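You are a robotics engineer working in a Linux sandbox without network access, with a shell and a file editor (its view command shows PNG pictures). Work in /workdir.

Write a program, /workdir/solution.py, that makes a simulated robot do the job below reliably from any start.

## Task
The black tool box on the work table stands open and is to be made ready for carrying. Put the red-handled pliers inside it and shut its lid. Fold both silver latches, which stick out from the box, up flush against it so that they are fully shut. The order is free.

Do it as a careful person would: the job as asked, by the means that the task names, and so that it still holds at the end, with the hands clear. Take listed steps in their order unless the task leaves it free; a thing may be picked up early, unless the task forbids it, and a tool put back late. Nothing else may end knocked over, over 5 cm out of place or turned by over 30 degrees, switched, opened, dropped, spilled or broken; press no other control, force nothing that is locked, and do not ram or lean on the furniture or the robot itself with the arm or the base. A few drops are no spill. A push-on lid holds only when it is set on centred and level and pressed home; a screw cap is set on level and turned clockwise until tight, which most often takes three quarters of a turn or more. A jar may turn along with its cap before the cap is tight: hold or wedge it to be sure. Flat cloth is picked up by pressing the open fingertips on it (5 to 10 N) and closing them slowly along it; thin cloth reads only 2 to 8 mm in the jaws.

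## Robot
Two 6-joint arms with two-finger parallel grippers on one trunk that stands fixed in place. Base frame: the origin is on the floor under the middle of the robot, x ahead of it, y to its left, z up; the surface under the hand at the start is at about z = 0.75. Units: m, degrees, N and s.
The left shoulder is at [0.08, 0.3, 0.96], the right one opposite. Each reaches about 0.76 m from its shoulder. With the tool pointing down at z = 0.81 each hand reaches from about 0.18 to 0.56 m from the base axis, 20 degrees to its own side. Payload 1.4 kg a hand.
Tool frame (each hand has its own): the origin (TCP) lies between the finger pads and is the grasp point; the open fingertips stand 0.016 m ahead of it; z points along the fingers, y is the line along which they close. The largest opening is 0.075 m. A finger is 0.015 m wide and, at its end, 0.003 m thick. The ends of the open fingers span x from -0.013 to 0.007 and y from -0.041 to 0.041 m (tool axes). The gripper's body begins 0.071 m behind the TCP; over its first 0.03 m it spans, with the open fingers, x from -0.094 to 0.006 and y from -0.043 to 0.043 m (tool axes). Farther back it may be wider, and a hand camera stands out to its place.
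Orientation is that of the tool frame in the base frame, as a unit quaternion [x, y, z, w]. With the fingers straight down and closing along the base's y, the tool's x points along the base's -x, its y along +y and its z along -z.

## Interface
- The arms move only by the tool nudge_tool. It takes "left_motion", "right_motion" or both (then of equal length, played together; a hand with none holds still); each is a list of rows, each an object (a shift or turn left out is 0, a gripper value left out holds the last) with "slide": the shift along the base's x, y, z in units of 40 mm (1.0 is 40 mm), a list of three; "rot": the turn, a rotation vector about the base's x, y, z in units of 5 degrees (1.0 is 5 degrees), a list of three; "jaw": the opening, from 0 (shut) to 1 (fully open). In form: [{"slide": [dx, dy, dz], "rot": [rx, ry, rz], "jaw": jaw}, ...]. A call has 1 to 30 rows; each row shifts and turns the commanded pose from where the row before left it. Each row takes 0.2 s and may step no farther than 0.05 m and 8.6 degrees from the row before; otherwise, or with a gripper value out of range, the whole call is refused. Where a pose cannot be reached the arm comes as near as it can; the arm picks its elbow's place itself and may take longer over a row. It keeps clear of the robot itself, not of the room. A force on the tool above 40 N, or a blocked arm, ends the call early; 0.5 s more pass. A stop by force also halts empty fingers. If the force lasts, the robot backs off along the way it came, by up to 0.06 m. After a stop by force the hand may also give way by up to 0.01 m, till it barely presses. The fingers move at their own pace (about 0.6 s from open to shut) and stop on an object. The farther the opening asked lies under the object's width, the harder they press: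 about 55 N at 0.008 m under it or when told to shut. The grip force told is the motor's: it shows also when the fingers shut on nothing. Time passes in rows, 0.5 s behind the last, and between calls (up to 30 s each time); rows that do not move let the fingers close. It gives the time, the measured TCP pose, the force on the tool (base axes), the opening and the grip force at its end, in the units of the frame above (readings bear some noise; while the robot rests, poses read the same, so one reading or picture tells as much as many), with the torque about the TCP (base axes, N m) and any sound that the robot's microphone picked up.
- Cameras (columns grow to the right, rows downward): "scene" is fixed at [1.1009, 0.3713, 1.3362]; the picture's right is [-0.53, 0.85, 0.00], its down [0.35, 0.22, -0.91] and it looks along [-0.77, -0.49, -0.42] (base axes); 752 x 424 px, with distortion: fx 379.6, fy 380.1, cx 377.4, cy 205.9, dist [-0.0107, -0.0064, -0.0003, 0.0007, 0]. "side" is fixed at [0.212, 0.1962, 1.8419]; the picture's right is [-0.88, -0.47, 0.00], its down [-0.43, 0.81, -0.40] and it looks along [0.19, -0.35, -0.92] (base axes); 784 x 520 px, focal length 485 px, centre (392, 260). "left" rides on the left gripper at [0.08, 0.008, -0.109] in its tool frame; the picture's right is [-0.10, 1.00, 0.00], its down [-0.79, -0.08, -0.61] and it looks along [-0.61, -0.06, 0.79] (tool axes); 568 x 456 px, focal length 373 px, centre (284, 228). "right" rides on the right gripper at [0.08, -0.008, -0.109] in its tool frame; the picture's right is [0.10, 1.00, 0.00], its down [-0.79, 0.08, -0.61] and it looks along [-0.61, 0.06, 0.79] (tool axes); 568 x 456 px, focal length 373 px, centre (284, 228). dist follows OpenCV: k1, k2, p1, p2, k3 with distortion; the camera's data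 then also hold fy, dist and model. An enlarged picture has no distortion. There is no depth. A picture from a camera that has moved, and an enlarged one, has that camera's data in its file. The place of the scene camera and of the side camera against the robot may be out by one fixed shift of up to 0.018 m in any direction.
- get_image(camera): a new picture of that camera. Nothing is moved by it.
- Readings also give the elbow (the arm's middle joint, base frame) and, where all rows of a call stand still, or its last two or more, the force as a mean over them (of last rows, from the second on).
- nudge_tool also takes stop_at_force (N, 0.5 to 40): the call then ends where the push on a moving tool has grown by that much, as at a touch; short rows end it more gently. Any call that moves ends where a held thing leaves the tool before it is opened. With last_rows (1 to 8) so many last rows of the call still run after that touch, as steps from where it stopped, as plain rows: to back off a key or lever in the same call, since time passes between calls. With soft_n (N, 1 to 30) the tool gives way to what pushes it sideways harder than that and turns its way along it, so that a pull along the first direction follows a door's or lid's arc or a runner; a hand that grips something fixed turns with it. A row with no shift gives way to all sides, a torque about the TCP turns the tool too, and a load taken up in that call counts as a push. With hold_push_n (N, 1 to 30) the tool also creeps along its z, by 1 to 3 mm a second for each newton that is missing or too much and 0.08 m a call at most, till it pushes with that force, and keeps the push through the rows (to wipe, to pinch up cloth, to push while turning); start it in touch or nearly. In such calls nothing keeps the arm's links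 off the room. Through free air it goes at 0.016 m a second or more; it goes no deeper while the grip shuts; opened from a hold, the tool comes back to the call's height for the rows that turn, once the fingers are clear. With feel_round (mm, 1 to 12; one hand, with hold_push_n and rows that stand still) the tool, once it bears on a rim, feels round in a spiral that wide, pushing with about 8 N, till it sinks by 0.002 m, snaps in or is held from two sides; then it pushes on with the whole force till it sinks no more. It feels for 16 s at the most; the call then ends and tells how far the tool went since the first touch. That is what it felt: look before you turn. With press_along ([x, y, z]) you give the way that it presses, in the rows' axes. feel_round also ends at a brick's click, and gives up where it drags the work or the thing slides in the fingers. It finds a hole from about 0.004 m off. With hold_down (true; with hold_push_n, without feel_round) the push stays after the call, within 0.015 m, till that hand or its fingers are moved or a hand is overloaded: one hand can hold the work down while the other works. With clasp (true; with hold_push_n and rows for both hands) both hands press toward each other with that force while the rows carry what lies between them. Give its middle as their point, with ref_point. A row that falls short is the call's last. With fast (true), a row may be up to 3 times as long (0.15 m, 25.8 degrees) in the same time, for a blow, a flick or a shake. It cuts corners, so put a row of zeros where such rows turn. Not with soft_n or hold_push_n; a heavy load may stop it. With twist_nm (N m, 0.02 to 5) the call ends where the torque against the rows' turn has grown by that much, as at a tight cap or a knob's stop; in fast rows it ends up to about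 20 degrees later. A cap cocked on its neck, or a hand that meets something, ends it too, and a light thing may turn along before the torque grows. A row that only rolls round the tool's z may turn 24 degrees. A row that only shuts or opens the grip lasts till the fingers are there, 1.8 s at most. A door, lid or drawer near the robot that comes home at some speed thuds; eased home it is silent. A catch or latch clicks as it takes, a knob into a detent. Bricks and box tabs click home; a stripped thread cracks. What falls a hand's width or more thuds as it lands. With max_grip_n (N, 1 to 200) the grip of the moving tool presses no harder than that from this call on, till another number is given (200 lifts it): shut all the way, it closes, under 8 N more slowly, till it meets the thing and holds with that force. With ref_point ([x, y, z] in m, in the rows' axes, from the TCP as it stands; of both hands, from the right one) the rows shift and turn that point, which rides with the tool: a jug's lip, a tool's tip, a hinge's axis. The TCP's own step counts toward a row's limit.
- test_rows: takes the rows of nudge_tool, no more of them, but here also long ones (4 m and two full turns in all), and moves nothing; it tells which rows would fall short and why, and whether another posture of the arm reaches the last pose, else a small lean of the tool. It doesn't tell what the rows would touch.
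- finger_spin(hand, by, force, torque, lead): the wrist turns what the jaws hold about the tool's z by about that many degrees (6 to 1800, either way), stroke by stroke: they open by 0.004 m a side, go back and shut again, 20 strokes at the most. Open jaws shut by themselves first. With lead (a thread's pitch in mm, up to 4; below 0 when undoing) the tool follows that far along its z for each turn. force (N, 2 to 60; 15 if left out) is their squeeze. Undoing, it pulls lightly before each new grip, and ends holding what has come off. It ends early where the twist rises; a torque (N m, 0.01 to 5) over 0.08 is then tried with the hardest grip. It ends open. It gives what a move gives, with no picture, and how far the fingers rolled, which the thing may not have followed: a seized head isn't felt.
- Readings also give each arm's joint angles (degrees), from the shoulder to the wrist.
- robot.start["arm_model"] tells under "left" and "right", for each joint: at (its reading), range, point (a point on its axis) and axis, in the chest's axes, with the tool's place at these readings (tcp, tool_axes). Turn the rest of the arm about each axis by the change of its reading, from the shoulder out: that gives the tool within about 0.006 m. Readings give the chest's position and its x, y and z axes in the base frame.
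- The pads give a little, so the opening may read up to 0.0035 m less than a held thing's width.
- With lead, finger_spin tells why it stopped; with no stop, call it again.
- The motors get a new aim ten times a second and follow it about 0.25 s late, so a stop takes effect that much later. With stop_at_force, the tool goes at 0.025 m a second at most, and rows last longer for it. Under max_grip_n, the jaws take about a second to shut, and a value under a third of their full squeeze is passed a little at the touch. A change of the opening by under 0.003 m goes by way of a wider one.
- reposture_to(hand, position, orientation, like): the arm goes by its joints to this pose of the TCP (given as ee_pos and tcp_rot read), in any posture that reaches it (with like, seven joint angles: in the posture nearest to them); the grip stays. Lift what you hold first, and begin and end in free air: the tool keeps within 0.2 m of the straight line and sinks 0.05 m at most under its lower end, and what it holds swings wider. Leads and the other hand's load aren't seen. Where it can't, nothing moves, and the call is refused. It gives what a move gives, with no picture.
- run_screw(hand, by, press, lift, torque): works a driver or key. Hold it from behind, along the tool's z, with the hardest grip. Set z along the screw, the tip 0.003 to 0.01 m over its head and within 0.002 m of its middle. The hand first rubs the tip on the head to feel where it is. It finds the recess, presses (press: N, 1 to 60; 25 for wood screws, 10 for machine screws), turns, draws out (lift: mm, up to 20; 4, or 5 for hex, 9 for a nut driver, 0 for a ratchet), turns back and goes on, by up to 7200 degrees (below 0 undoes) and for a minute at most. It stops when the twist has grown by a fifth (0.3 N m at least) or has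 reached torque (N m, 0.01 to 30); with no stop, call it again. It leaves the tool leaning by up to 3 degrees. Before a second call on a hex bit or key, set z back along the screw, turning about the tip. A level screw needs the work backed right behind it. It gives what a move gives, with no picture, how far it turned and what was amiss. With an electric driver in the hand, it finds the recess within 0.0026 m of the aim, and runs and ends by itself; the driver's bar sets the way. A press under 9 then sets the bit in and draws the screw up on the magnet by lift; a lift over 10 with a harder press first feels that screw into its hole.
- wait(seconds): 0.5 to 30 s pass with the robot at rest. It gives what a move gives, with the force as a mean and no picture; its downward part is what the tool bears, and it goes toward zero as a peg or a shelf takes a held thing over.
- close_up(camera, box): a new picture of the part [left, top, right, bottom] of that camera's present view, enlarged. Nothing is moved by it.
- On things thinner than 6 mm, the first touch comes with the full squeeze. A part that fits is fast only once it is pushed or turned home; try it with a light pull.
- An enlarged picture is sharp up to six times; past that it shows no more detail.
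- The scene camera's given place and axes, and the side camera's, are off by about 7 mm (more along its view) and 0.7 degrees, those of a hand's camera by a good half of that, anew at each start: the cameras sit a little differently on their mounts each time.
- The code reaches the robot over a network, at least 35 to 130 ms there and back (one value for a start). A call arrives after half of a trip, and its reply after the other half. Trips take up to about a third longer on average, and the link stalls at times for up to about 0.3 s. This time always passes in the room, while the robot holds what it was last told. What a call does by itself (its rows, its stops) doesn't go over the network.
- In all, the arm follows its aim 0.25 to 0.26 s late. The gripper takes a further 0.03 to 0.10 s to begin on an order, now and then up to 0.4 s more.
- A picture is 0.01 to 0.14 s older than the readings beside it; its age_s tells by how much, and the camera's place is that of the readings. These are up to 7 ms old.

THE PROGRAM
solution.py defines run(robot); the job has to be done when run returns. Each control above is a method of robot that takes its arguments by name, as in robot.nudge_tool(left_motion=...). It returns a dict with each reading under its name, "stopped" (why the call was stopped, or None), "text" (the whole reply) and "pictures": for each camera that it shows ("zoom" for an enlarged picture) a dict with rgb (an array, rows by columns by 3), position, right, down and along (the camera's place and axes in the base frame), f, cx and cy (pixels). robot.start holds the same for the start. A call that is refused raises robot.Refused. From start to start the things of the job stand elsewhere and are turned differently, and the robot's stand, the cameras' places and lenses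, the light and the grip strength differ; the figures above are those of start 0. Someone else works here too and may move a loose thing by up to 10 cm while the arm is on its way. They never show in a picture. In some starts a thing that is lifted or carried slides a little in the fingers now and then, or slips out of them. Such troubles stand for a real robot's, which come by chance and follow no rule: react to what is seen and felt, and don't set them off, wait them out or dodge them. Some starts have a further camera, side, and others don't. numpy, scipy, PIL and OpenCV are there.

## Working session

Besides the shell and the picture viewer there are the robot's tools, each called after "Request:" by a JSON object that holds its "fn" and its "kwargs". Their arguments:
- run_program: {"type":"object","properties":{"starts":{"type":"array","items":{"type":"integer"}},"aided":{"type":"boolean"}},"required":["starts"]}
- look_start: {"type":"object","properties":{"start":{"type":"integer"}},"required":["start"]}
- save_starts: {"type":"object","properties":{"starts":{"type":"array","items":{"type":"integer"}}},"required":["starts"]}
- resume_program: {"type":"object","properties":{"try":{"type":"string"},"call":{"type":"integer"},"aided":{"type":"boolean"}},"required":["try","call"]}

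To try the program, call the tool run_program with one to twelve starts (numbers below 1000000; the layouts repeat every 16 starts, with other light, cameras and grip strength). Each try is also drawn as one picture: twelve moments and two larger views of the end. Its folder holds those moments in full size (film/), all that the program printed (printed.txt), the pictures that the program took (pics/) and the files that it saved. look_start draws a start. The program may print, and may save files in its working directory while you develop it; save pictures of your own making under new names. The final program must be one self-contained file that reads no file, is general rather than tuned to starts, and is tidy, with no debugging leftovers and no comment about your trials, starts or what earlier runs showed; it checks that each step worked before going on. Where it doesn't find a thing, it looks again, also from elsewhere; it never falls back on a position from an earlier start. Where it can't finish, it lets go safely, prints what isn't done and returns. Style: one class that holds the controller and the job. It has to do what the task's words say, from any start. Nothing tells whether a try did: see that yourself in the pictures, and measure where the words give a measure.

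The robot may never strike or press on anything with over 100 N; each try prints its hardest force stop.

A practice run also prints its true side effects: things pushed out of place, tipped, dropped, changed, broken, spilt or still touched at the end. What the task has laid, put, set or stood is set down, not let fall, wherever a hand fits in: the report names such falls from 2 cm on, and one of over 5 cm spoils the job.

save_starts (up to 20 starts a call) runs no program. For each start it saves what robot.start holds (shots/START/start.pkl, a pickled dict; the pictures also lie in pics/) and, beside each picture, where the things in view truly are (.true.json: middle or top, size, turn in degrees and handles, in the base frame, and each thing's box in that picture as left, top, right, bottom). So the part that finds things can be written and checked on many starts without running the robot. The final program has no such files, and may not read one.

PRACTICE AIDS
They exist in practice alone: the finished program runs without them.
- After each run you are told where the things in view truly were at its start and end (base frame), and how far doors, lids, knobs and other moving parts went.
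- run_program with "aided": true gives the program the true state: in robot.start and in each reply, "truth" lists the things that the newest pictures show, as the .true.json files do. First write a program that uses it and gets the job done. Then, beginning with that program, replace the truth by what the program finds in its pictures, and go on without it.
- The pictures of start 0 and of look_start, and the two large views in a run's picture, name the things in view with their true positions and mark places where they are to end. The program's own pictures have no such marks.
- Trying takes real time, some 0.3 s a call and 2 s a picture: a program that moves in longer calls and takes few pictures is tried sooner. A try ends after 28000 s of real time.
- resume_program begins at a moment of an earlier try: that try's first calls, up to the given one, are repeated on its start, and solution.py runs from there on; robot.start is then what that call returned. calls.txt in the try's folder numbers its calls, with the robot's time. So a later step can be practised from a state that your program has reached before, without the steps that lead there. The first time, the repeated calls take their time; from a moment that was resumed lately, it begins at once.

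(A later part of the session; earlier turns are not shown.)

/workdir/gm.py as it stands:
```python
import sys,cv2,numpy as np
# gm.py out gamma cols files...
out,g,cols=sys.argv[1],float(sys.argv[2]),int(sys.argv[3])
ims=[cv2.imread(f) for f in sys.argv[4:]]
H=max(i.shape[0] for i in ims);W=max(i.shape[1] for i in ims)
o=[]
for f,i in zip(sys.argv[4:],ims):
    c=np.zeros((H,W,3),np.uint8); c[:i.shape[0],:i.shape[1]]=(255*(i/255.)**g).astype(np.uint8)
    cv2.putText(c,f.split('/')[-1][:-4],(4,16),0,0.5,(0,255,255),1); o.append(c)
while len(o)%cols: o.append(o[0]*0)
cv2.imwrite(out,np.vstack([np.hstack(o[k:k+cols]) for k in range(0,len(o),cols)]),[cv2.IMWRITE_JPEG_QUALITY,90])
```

View /workdir/v/a.jpg

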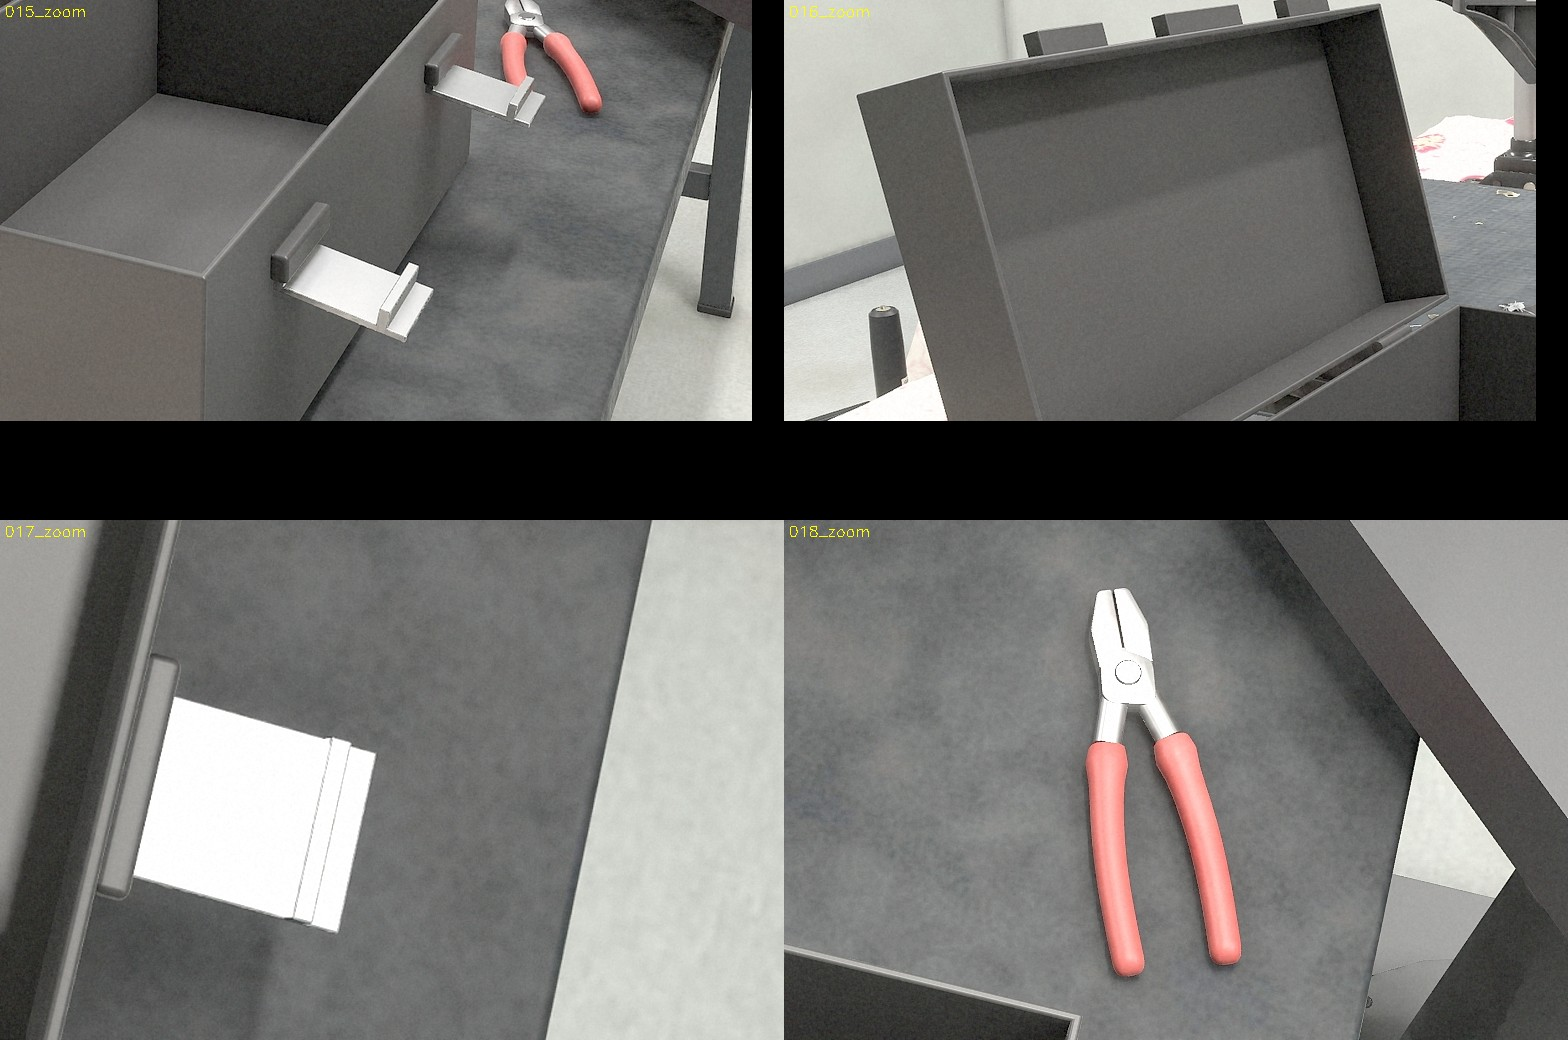

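```bash
cd /workdir; mkdir -p dev; cat > dev/base.py <<'E'
import numpy as np, pickle, cv2
from scipy.spatial.transform import Rotation as Rot
def rv(v): return Rot.from_rotvec(np.asarray(v,float)).as_matrix()
def logR(R): return Rot.from_matrix(R).as_rotvec()
def unit(v): v=np.asarray(v,float); return v/np.linalg.norm(v)
def pose(R,p):
    T=np.eye(4); T[:3,:3]=R; T[:3,3]=p; return T
def axrot(a,t):
    x,y,z=a;c,s=np.cos(t),np.sin(t);C=1-c
    return np.array([[c+x*x*C,x*y*C-z*s,x*z*C+y*s],[y*x*C+z*s,c+y*y*C,y*z*C-x*s],[z*x*C-y*s,z*y*C+x*s,c+z*z*C]])
J=[0,1,3,4,5,6]
class Arm:
    def __init__(s,start,side):
        m=start['arm_model'][side]; s.side=side
        C=np.array(start['chest axes']).T; c=np.array(start['chest position'])
        s.q0=np.radians(np.array(m['at'])[J]); s.lim=np.radians(np.array(m['range'])[J])
        s.pt=np.array(m['point'])[J]@C.T+c; s.ax=np.array([unit(a) for a in np.array(m['axis'])[J]])@C.T
        s.T0=pose(Rot.from_matrix(C@np.array(m['tool_axes']).T).as_matrix(),C@np.array(m['tcp'])+c)
    def chain(s,q):
        R=np.eye(3);p=np.zeros(3);P=[];A=[];L=[]
        for i in range(6):
            P.append(R@s.pt[i]+p);A.append(R@s.ax[i])
            Ri=axrot(s.ax[i],q[i]-s.q0[i]); p=p+R@(s.pt[i]-Ri@s.pt[i]); R=R@Ri; L.append(pose(R,p))
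        return pose(R,p)@s.T0,np.array(P),np.array(A),L
    def fk(s,q): return s.chain(q)[0]
    def ik(s,T,q,margin=np.radians(3),wrot=0.25,n=60):
        q=np.array(q,float);lo=s.lim[:,0]+margin;hi=s.lim[:,1]-margin
        for _ in range(n):
            F,P,A,_=s.chain(q)
            e=np.r_[T[:3,3]-F[:3,3],wrot*logR(T[:3,:3]@F[:3,:3].T)]
            if np.linalg.norm(e)<2e-5:break
            Jm=np.vstack([np.cross(A,F[:3,3]-P).T,wrot*A.T])
            d=np.linalg.solve(Jm.T@Jm+1e-4*np.eye(6),Jm.T@e)
            bl=((q<=lo+1e-9)&(d<0))|((q>=hi-1e-9)&(d>0))
            if bl.any():
                Jm[:,bl]=0; d=np.linalg.solve(Jm.T@Jm+1e-4*np.eye(6),Jm.T@e)
            d*=min(1,0.4/max(1e-9,abs(d).max()))
            q=np.clip(q+d,lo,hi)
        F=s.fk(q)
        return q,np.linalg.norm(T[:3,3]-F[:3,3]),np.degrees(np.linalg.norm(logR(T[:3,:3]@F[:3,:3].T)))
def readT(r,side): return pose(Rot.from_quat(r[side+'_tcp_rot']).as_matrix(),r[side+'_ee_pos'])
def readq(r,side): return np.radians(np.array(r[side+'_joint angles'])[J])
def toolR(az,tilt,roll=0):
    """fingers down, leaned outward by tilt toward azimuth az, rolled about their z (deg)"""
    return rv([0,0,np.radians(az)])@rv([0,-np.radians(tilt),0])@np.diag([-1.,1,-1])@rv([0,0,np.radians(roll)])
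def camT(p): return pose(np.array([p['right'],p['down'],p['along']],float).T,p['position'])
def project(p,X,T=None):
    T=camT(p) if T is None else T
    Y=(np.asarray(X)-T[:3,3])@T[:3,:3]
    x,y=Y[...,0]/Y[...,2],Y[...,1]/Y[...,2]
    if 'dist' in p:
        k1,k2,p1,p2,k3=p['dist'];r=x*x+y*y;g=1+r*(k1+r*(k2+r*k3))
        x,y=x*g+2*p1*x*y+p2*(r+2*x*x),y*g+p1*(r+2*y*y)+2*p2*x*y
    return np.stack([p['f']*x+p['cx'],p.get('fy',p['f'])*y+p['cy']],-1)
def boxT(truth):
    t={(x['name'] if 'top' not in x else 'floor'):x for x in truth}
    f=t['floor']; psi=np.radians(f['yaw']+90)
    return pose(rv([0,0,psi])@rv([0.032,0,0]),f['top'])
class Ctl:
    def __init__(s,robot):
        s.robot=robot; s.r=robot.start; 
        s.model=robot.start if 'arm_model' in robot.start else pickle.load(open('/workdir/shots/0/start.pkl','rb'))
        s.arm={k:Arm(s.model,k) for k in('left','right')}
        s.cmd={k:readT(s.r,k) for k in s.arm}; s.log=[]
    def rows(s,side,Ts,jaw=None,step=0.04,rstep=7):
        out=[];T=s.cmd[side]
        for G in Ts:
            d=G[:3,3]-T[:3,3];w=logR(G[:3,:3]@T[:3,:3].T)
            n=int(max(1,np.ceil(np.linalg.norm(d)/step),np.ceil(np.degrees(np.linalg.norm(w))/rstep)))
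            for _ in range(n):
                row={'slide':(d/n/0.04).tolist(),'rot':(np.degrees(w)/n/5).tolist()}
                if jaw is not None: row['jaw']=jaw
                out.append(row)
            T=G
        s.cmd[side]=T
        return out
    def go(s,side,Ts,jaw=None,step=0.04,rstep=7,**kw):
        if isinstance(Ts,np.ndarray) and Ts.ndim==2: Ts=[Ts]
        rows=s.rows(side,Ts,jaw,step,rstep)
        for i in range(0,len(rows),30):
            s.r=s.robot.nudge_tool(**{side+'_motion':rows[i:i+30]},**kw)
            extra=[l for l in s.r['text'].split('\n') if not any(l.startswith(k) for k in('time_s','left_','right_','chest')) and 'joints allow' not in l]
            if extra or s.r['stopped']: print('   !!',s.r['stopped'],extra)
            if s.r['stopped']: break
        M=readT(s.r,side);T=s.cmd[side]
        print(side,'t',s.r['time_s'],'at',M[:3,3].round(4),'err mm',((M[:3,3]-T[:3,3])*1000).round(1),'deg',np.degrees(logR(M[:3,:3]@T[:3,:3].T)).round(1),'F',s.r[side+'_force'],'w',s.r[side+'_grip_width'],'q',s.r[side+'_joint angles'])
        return s.r
    def goq(s,side,T,**kw):
        a=s.arm[side];q0=a.ik(s.cmd[side],readq(s.r,side),margin=0)[0];q,e,ea=a.ik(T,q0)
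        if e>0.002 or ea>1: print('   ik short',round(e,3),round(ea,1))
        n=int(np.ceil(abs(q-q0).max()/np.radians(6)))+1
        return s.go(side,[a.fk(q0+(q-q0)*k/n) for k in range(1,n+1)],**kw)
    def pic(s,cam,box=None):
        r=s.robot.get_image(camera=cam) if box is None else s.robot.close_up(camera=cam,box=[int(b) for b in box])
        p=list(r['pictures'].values())[0]
        s.log.append(dict(cam=cam,pic=p,r={k:v for k,v in s.r.items() if k!='pictures'},truth=r.get('truth'),cmd={k:v.copy() for k,v in s.cmd.items()}))
        return p
    def zoom(s,cam,X,size):
        p=s.robot.start['pictures'][cam];uv=project(p,np.array(X));h=size*p['f']/np.linalg.norm(np.array(X)-p['position'])/2
        H,W=p['rgb'].shape[:2]
        return s.pic(cam,[max(0,uv[0]-h),max(0,uv[1]-h),min(W,uv[0]+h),min(H,uv[1]+h)])
    def save(s): pickle.dump(s.log,open('log.pkl','wb'))
E
cat > dev/e2.py <<'E'
def run(robot):
    c=Ctl(robot); B=boxT(robot.start['truth'])
    P=lambda *x:(B@np.r_[x,1])[:3]
    # gripper shape
    T=c.cmd['left'].copy(); T[:3,3]=[0.36,0.33,0.97]; c.go('left',T)
    for cam in('scene','side'): c.zoom(cam,T[:3,3]+[0,0,0.12],0.42)
    for dz in (0.003,0.003,0.003,-0.003,-0.003,-0.003,-0.003):
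        T=T.copy();T[2,3]+=dz;c.go('left',T)
    T=pose(toolR(0,0,-67),T[:3,3]); c.go('left',T)
    c.zoom('scene',T[:3,3]+[0,0,0.12],0.42)
    T=pose(toolR(0,0,23),T[:3,3]); c.go('left',T)
    c.zoom('scene',T[:3,3]+[0,0,0.12],0.42)
    c.go('left',[T]*4,jaw=0); c.zoom('scene',T[:3,3]+[0,0,0.06],0.25); c.pic('left')
    T=pose(toolR(0,90,0),[0.48,0.33,1.1]); c.goq('left',T); c.zoom('side',T[:3,3]+[-0.1,0,0],0.4); c.zoom('scene',T[:3,3]+[-0.1,0,0],0.4)
    T=pose(toolR(0,90,90),[0.48,0.33,1.1]); c.goq('left',T,jaw=1); c.zoom('side',T[:3,3]+[-0.1,0,0],0.4); c.zoom('scene',T[:3,3]+[-0.1,0,0],0.4)
    # views of the box
    for p,az,tilt,roll in [((0.36,0.2,1.08),-35,10,0),((0.36,0.2,1.0),-35,20,0),((0.42,0.2,1.1),-20,20,30),((0.42,0.25,1.1),-20,20,-30),((0.3,0.15,1.0),-40,20,0),((0.45,0.3,1.0),-20,30,-60),((0.36,0.2,1.08),-35,10,0)]:
        c.goq('left',pose(toolR(az,tilt,roll),p)); c.pic('left')
    c.goq('left',pose(toolR(20,10,0),(0.3,0.4,1.0)))
    c.go('right',pose(toolR(0,0,0),(0.38,-0.3,0.98)))
    for p,az,tilt,roll in [((0.36,-0.2,1.05),35,15,0),((0.36,-0.1,1.0),35,20,0),((0.42,-0.1,1.1),30,20,30),((0.42,-0.1,1.1),30,20,-30),((0.3,-0.1,1.0),40,10,0),((0.36,-0.2,1.05),35,15,0)]:
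        c.goq('right',pose(toolR(az,tilt,roll),p)); c.pic('right')
    c.save()
E
cat dev/base.py dev/e2.py > solution.py
```

```text
(no output)
```

Request:
{"fn": "run_program", "kwargs": {"starts": [1], "aided": true}}

```text
start 1: the program ran to its end; ended at 63 s after 51 calls; force stops 0; side effects: none; picture: runs/003_start1/film.png
truly, at the start (base frame, m): pliers middle [0.251, -0.137, 0.758], turned -113.0 degrees; tool box top [0.587, 0.034, 0.76], turned -135.0 degrees; tool box lid middle [0.707, -0.095, 0.975], turned to 105.0 degrees (shut 0.0, open 105.0); left catch middle [0.572, 0.201, 0.841], turned to 100.0 degrees (shut 0.0, open 100.0); right catch middle [0.417, 0.045, 0.835], turned to 100.0 degrees (shut 0.0, open 100.0); screw middle [0.502, -0.256, 0.821], turned -135.0 degrees; chair seat middle [0.502, -0.527, 0.79], turned -135.0 degrees; screw middle [0.678, -0.227, 0.769], turned 156.0 degrees; screw middle [0.684, -0.224, 0.766], turned -90.0 degrees; screw middle [0.696, -0.232, 0.771], turned -19.0 degrees; screw middle [0.705, -0.241, 0.77], turned -131.0 degrees; tool box middle [0.585, 0.033, 0.82], turned -135.0 degrees; washer middle [0.703, -0.216, 0.763], turned -75.0 degrees; screw middle [0.708, -0.216, 0.767], turned 75.0 degrees; screw middle [0.714, -0.235, 0.771], turned -158.0 degrees; screw middle [0.723, -0.26, 0.769], turned 87.0 degrees
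truly, at the end (base frame, m): pliers middle [0.251, -0.137, 0.758], turned -113.0 degrees; tool box top [0.587, 0.034, 0.76], turned -135.0 degrees; tool box lid middle [0.707, -0.095, 0.975], turned to 105.0 degrees (shut 0.0, open 105.0); left catch middle [0.572, 0.201, 0.841], turned to 100.0 degrees (shut 0.0, open 100.0); right catch middle [0.417, 0.045, 0.835], turned to 100.0 degrees (shut 0.0, open 100.0); screw middle [0.502, -0.256, 0.821], turned -135.0 degrees; screw middle [0.587, -0.351, 0.821], turned -135.0 degrees; tool box middle [0.585, 0.033, 0.82], turned -135.0 degrees; screw middle [0.678, -0.227, 0.769], turned 156.0 degrees; screw middle [0.684, -0.224, 0.766], turned -90.0 degrees; chair seat middle [0.502, -0.527, 0.79], turned -135.0 degrees; screw middle [0.693, -0.235, 0.766], turned 174.0 degrees; screw middle [0.696, -0.232, 0.771], turned -19.0 degrees; screw middle [0.705, -0.241, 0.77], turned -131.0 degrees; screw middle [0.708, -0.216, 0.767], turned 75.0 degrees; cross-head screwdriver middle [0.648, -0.153, 0.764], turned -140.0 degrees
truly, parts that move: tool box lid turns from 0 (shut) to 105 (open) degrees: 105 at the start, 105 to 105 on the way, 105 at the end; left catch turns from 0 (shut) to 100 (open) degrees: 100 at the start, 100 to 100 on the way, 100 at the end; right catch turns from 0 (shut) to 100 (open) degrees: 100 at the start, 100 to 100 on the way, 100 at the end
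4, 93.2, -89.8]
   ik short 0.012 3.1
left t 28.1 at [0.3574 0.2024 1.0688] err mm [-0.4  2.1  1. ] deg [-0.  -0.5  0.1] F [-3.7, 0.1, -2.6] w 0.0749 q [19.0, 9.8, 0.0, 72.4, 84.7, 87.5, -15.6]
left t 29.9 at [0.3599 0.1992 0.9998] err mm [-0.1 -0.8 -0.2] deg [0.4 0.2 0.2] F [5.2, -2.1, 3.9] w 0.0749 q [17.9, 1.5, 0.0, 98.4, 61.3, 84.6, -16.0]
   ik short 0.003 0.8
left t 32.3 at [0.417  0.1997 1.0974] err mm [-2.1 -0.6  0.3] deg [-0.3  0.1  0.3] F [-6.1, 2.3, -6.5] w 0.0749 q [18.9, 17.7, 0.0, 56.6, 84.8, 89.5, -30.6]
   ik short 0.004 1.0
left t 35.2 at [0.4189 0.249  1.0957] err mm [ 0.1 -0.8 -0.6] deg [ 0.3  0.1 -0.5] F [2.8, 0.3, 2.5] w 0.0749 q [3.9, 17.3, 0.0, 57.5, 85.0, 84.7, 14.4]
left t 37.8 at [0.3015 0.1499 0.9999] err mm [ 1.5 -0.1 -0.1] deg [0.  0.7 0.7] F [4.2, -0.6, 2.4] w 0.0749 q [31.2, -5.5, 0.0, 105.1, 61.2, 86.9, -7.6]
left t 41.6 at [0.4479 0.2993 0.9999] err mm [-2.1 -0.7 -0.1] deg [ 0.4  0.4 -0.1] F [-7.4, -2.1, -4.1] w 0.0749 q [-9.3, 9.1, 0.0, 94.4, 50.2, 76.2, 33.6]
   ik short 0.012 3.1
left t 46.2 at [0.3571 0.2011 1.0672] err mm [-0.7  0.8 -0.6] deg [-0.4 -0.   0.4] F [-1.3, 0.5, -0.4] w 0.0749 q [19.0, 10.1, 0.0, 72.4, 84.7, 87.1, -15.2]
left t 48.5 at [0.3012 0.3985 0.9993] err mm [ 1.2 -1.5 -0.7] deg [-0.1  0.1 -0.4] F [3.5, 1.1, 2.4] w 0.0749 q [-22.1, -1.9, 0.0, 101.2, 70.9, 89.5, -2.4]
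right t 49.6 at [ 0.3781 -0.3003  0.9735] err mm [-1.9 -0.3 -6.5] deg [0.3 0.8 0.1] F [-0.5, -0.2, -2.1] w 0.0749 q [-0.2, 20.7, 0.0, 81.6, 78.5, 89.7, -0.3]
right t 52.2 at [ 0.3598 -0.202   1.0462] err mm [-0.2 -2.  -3.8] deg [-0.4  0.7 -0.6] F [4.5, 1.0, 2.1] w 0.0749 q [18.2, 8.0, 0.0, 79.9, 78.4, 86.0, -15.7]
right t 53.6 at [ 0.3571 -0.0992  1.0053] err mm [-2.9  0.8  5.3] deg [ 0.6 -0.2  0.2] F [-0.4, -1.3, 1.0] w 0.0749 q [33.8, 9.7, 0.0, 88.2, 61.5, 89.2, -1.1]
   ik short 0.01 2.6
right t 56.1 at [ 0.4145 -0.1016  1.0935] err mm [-1.7  0.1  2.1] deg [-0.  -0.4  0.3] F [2.8, 0.6, 2.3] w 0.0749 q [26.0, 25.4, 0.0, 47.0, 84.6, 88.7, 26.0]
   ik short 0.009 2.5
right t 58.9 at [ 0.4161 -0.1025  1.0922] err mm [-0.5 -0.2  0.6] deg [ 0.4  0.1 -0.4] F [-7.4, -4.1, -6.6] w 0.0749 q [32.2, 25.8, 0.0, 46.6, 85.0, 90.7, -27.6]
right t 61.3 at [ 0.3008 -0.1009  0.9979] err mm [ 0.8 -0.9 -2.1] deg [-0.5  0.2  0. ] F [5.5, 5.2, 2.2] w 0.0749 q [39.7, 9.7, 0.0, 89.1, 71.6, 90.2, -0.4]
right t 63.0 at [ 0.3598 -0.202   1.0479] err mm [-0.2 -2.  -2.1] deg [-0.7  0.5 -0.4] F [-3.2, -0.5, -3.1] w 0.0749 q [18.4, 8.1, 0.0, 79.5, 78.6, 86.4, -15.8]
```

```bash
cd /workdir; head -16 runs/003_start1/printed.txt; ls runs/003_start1 runs/003_start1/pics/*.png | tr '\n' ' '; python3 gm.py v/a.jpg 0.6 2 $(ls runs/003_start1/pics/*zoom.png | sed -n '1p;3,9p')
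```

```text
left t 1.2 at [0.3591 0.3267 0.9627] err mm [-0.9 -3.3 -7.3] deg [0.1 0.9 0.1] F [2.7, -0.6, -1.8] w 0.0749 q [-4.7, 16.6, 0.0, 89.6, 74.6, 89.6, -4.6]
left t 2.1 at [0.3596 0.3269 0.9673] err mm [-0.4 -3.1 -5.7] deg [0.1 0.9 0.1] F [-0.2, 0.0, -3.4] w 0.0749 q [-4.7, 16.6, 0.0, 88.6, 75.6, 89.6, -4.6]
left t 2.8 at [0.3591 0.3274 0.9701] err mm [-0.9 -2.6 -5.9] deg [0.1 1.  0.1] F [-0.4, -0.9, -2.5] w 0.0749 q [-4.8, 16.6, 0.0, 88.0, 76.3, 89.6, -4.7]
left t 3.6 at [0.3596 0.3277 0.9741] err mm [-0.4 -2.3 -4.9] deg [0.1 0.8 0.1] F [-0.4, -1.0, -1.7] w 0.0749 q [-4.8, 16.6, 0.0, 87.0, 77.1, 89.6, -4.7]
left t 4.3 at [0.3608 0.3277 0.9738] err mm [ 0.8 -2.3 -2.2] deg [0.2 0.6 0.1] F [4.0, 0.2, 0.6] w 0.0749 q [-4.8, 16.5, 0.0, 87.0, 76.8, 89.6, -4.7]
left t 5.1 at [0.361  0.3274 0.9714] err mm [ 1.  -2.6 -1.6] deg [0.2 0.6 0.1] F [4.8, -0.8, 2.5] w 0.0749 q [-4.8, 16.6, 0.0, 87.6, 76.2, 89.6, -4.7]
left t 5.9 at [0.3611 0.3283 0.9694] err mm [ 1.1 -1.7 -0.6] deg [0.2 0.6 0.1] F [3.6, -0.2, 1.0] w 0.0749 q [-4.9, 16.5, 0.0, 88.0, 75.7, 89.6, -4.8]
left t 6.6 at [0.3613 0.3283 0.9669] err mm [ 1.3 -1.7 -0.1] deg [0.2 0.5 0.1] F [3.4, 0.3, 1.3] w 0.0749 q [-4.9, 16.6, 0.0, 88.6, 75.1, 89.6, -4.8]
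left t 9.2 at [0.3612 0.329  0.9654] err mm [ 1.2 -1.  -1.6] deg [-0.3  0.4 -0.4] F [6.0, 1.2, 1.7] w 0.0749 q [-12.4, 12.2, 0.0, 94.4, 73.8, 89.9, 54.3]
left t 12.4 at [0.3612 0.3301 0.9644] err mm [ 1.2  0.1 -2.6] deg [-0.1  0.5  0.3] F [3.0, 0.0, 1.1] w 0.0749 q [-2.2, 15.8, 0.0, 90.1, 74.5, 89.9, -24.9]
left t 14.2 at [0.3615 0.3294 0.9645] err mm [ 1.5 -0.6 -2.5] deg [-0.1  0.2  0.3] F [4.5, 1.5, 0.7] w 0.0 q [-2.1, 15.7, 0.0, 90.3, 74.3, 90.0, -24.8]
left t 18.8 at [0.4816 0.3291 1.0983] err mm [ 1.6 -0.9 -1.7] deg [0.2 0.5 0.1] F [5.8, 0.3, 2.0] w 0.0 q [-6.3, -17.6, 0.0, 136.9, -28.7, 83.9, -0.3]
left t 22.6 at [0.4804 0.3298 1.1037] err mm [ 0.4 -0.2  3.7] deg [-0.2 -0.6  0.1] F [-1.2, 1.6, -0.3] w 0.0749 q [3.2, -14.1, 0.0, 144.9, -41.4, 93.2, -89.8]
   ik short 0.012 3.1
left t 28.1 at [0.3574 0.2024 1.0688] err mm [-0.4  2.1  1. ] deg [-0.  -0.5  0.1] F [-3.7, 0.1, -2.6] w 0.0749 q [19.0, 9.8, 0.0, 72.4, 84.7, 87.5, -15.6]
left t 29.9 at [0.3599 0.1992 0.9998] err mm [-0.1 -0.8 -0.2] deg [0.4 0.2 0.2] F [5.2, -2.1, 3.9] w 0.0749 q [17.9, 1.5, 0.0, 98.4, 61.3, 84.6, -16.0]
runs/003_start1/pics/000_left.png runs/003_start1/pics/000_right.png runs/003_start1/pics/000_scene.png runs/003_start1/pics/000_side.png runs/003_start1/pics/002_zoom.png runs/003_start1/pics/003_zoom.png runs/003_start1/pics/013_zoom.png runs/003_start1/pics/016_zoom.png runs/003_start1/pics/018_zoom.png runs/003_start1/pics/019_left.png runs/003_start1/pics/022_zoom.png runs/003_start1/pics/023_zoom.png runs/003_start1/pics/025_zoom.png runs/003_start1/pics/026_zoom.png runs/003_start1/pics/029_left.png runs/003_start1/pics/031_left.png runs/003_start1/pics/033_left.png runs/003_start1/pics/036_left.png runs/003_start1/pics/038_left.png runs/003_start1/pics/041_left.png runs/003_start1/pics/043_left.png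 runs/003_start1/pics/048_right.png runs/003_start1/pics/051_right.png runs/003_start1/pics/053_right.png runs/003_start1/pics/056_right.png runs/003_start1/pics/058_right.png runs/003_start1/pics/060_right.png  runs/003_start1: calls.txt film film.png log.pkl pics printed.txt solution.py 
```

View /workdir/v/a.jpg

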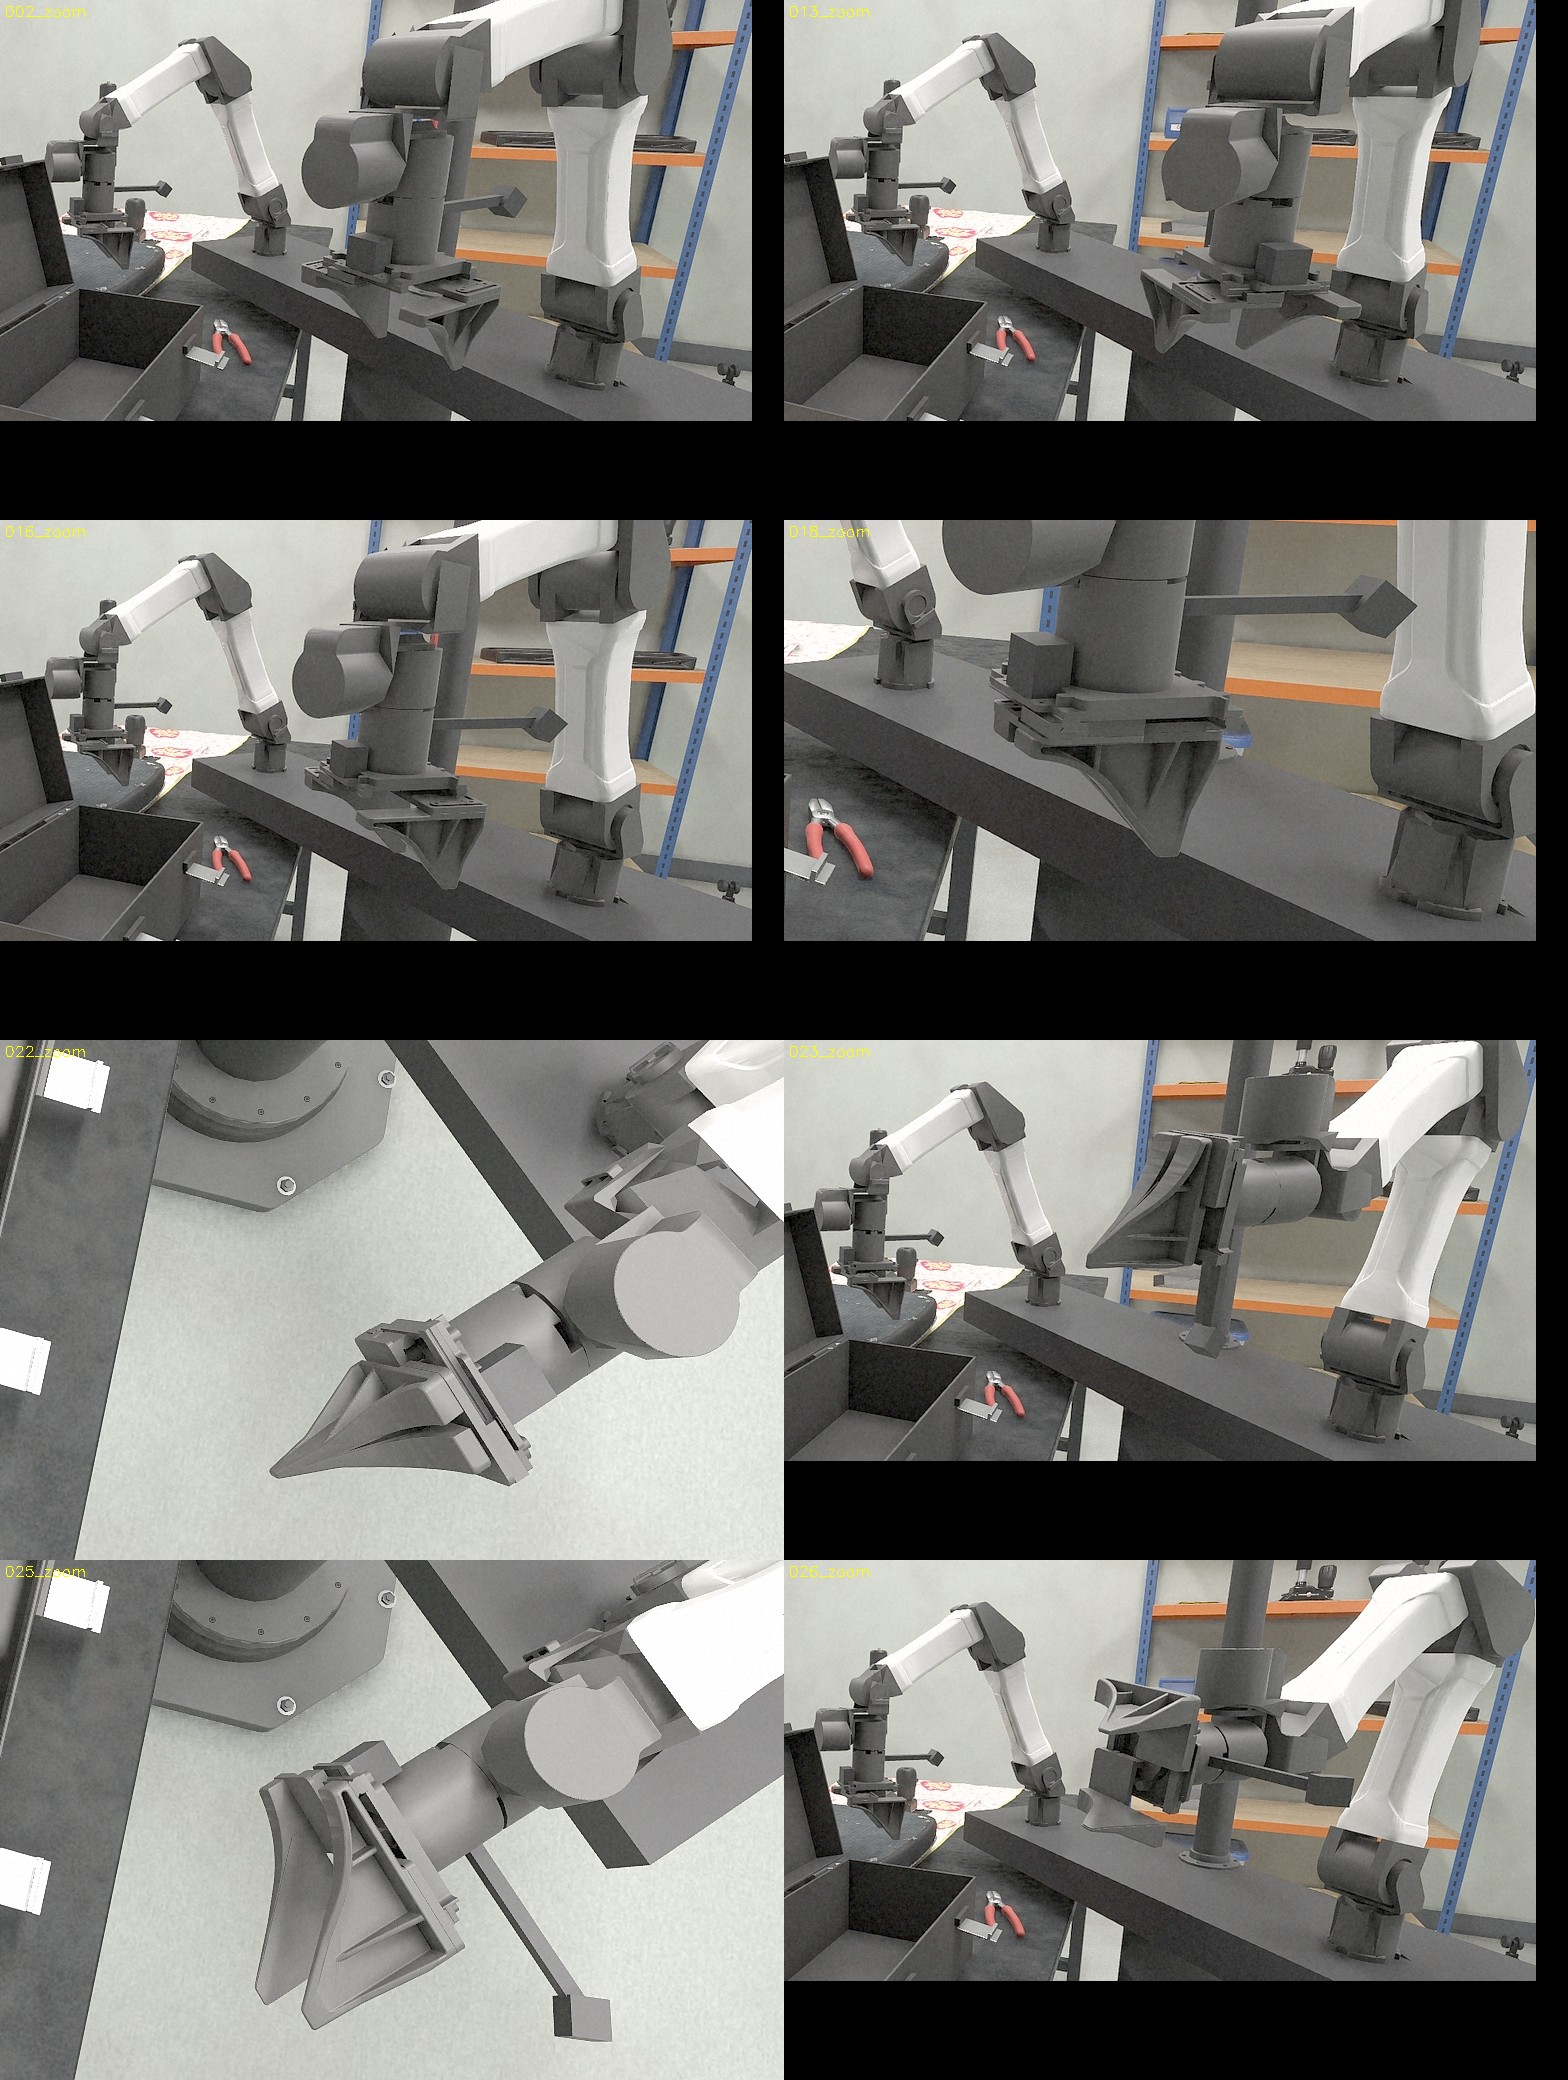

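```bash
cd /workdir; python3 gm.py v/a.jpg 0.7 3 runs/003_start1/pics/{019_left,029_left,031_left,036_left,038_left,041_left,048_right,051_right,058_right}.png
```

```text
(no output)
```

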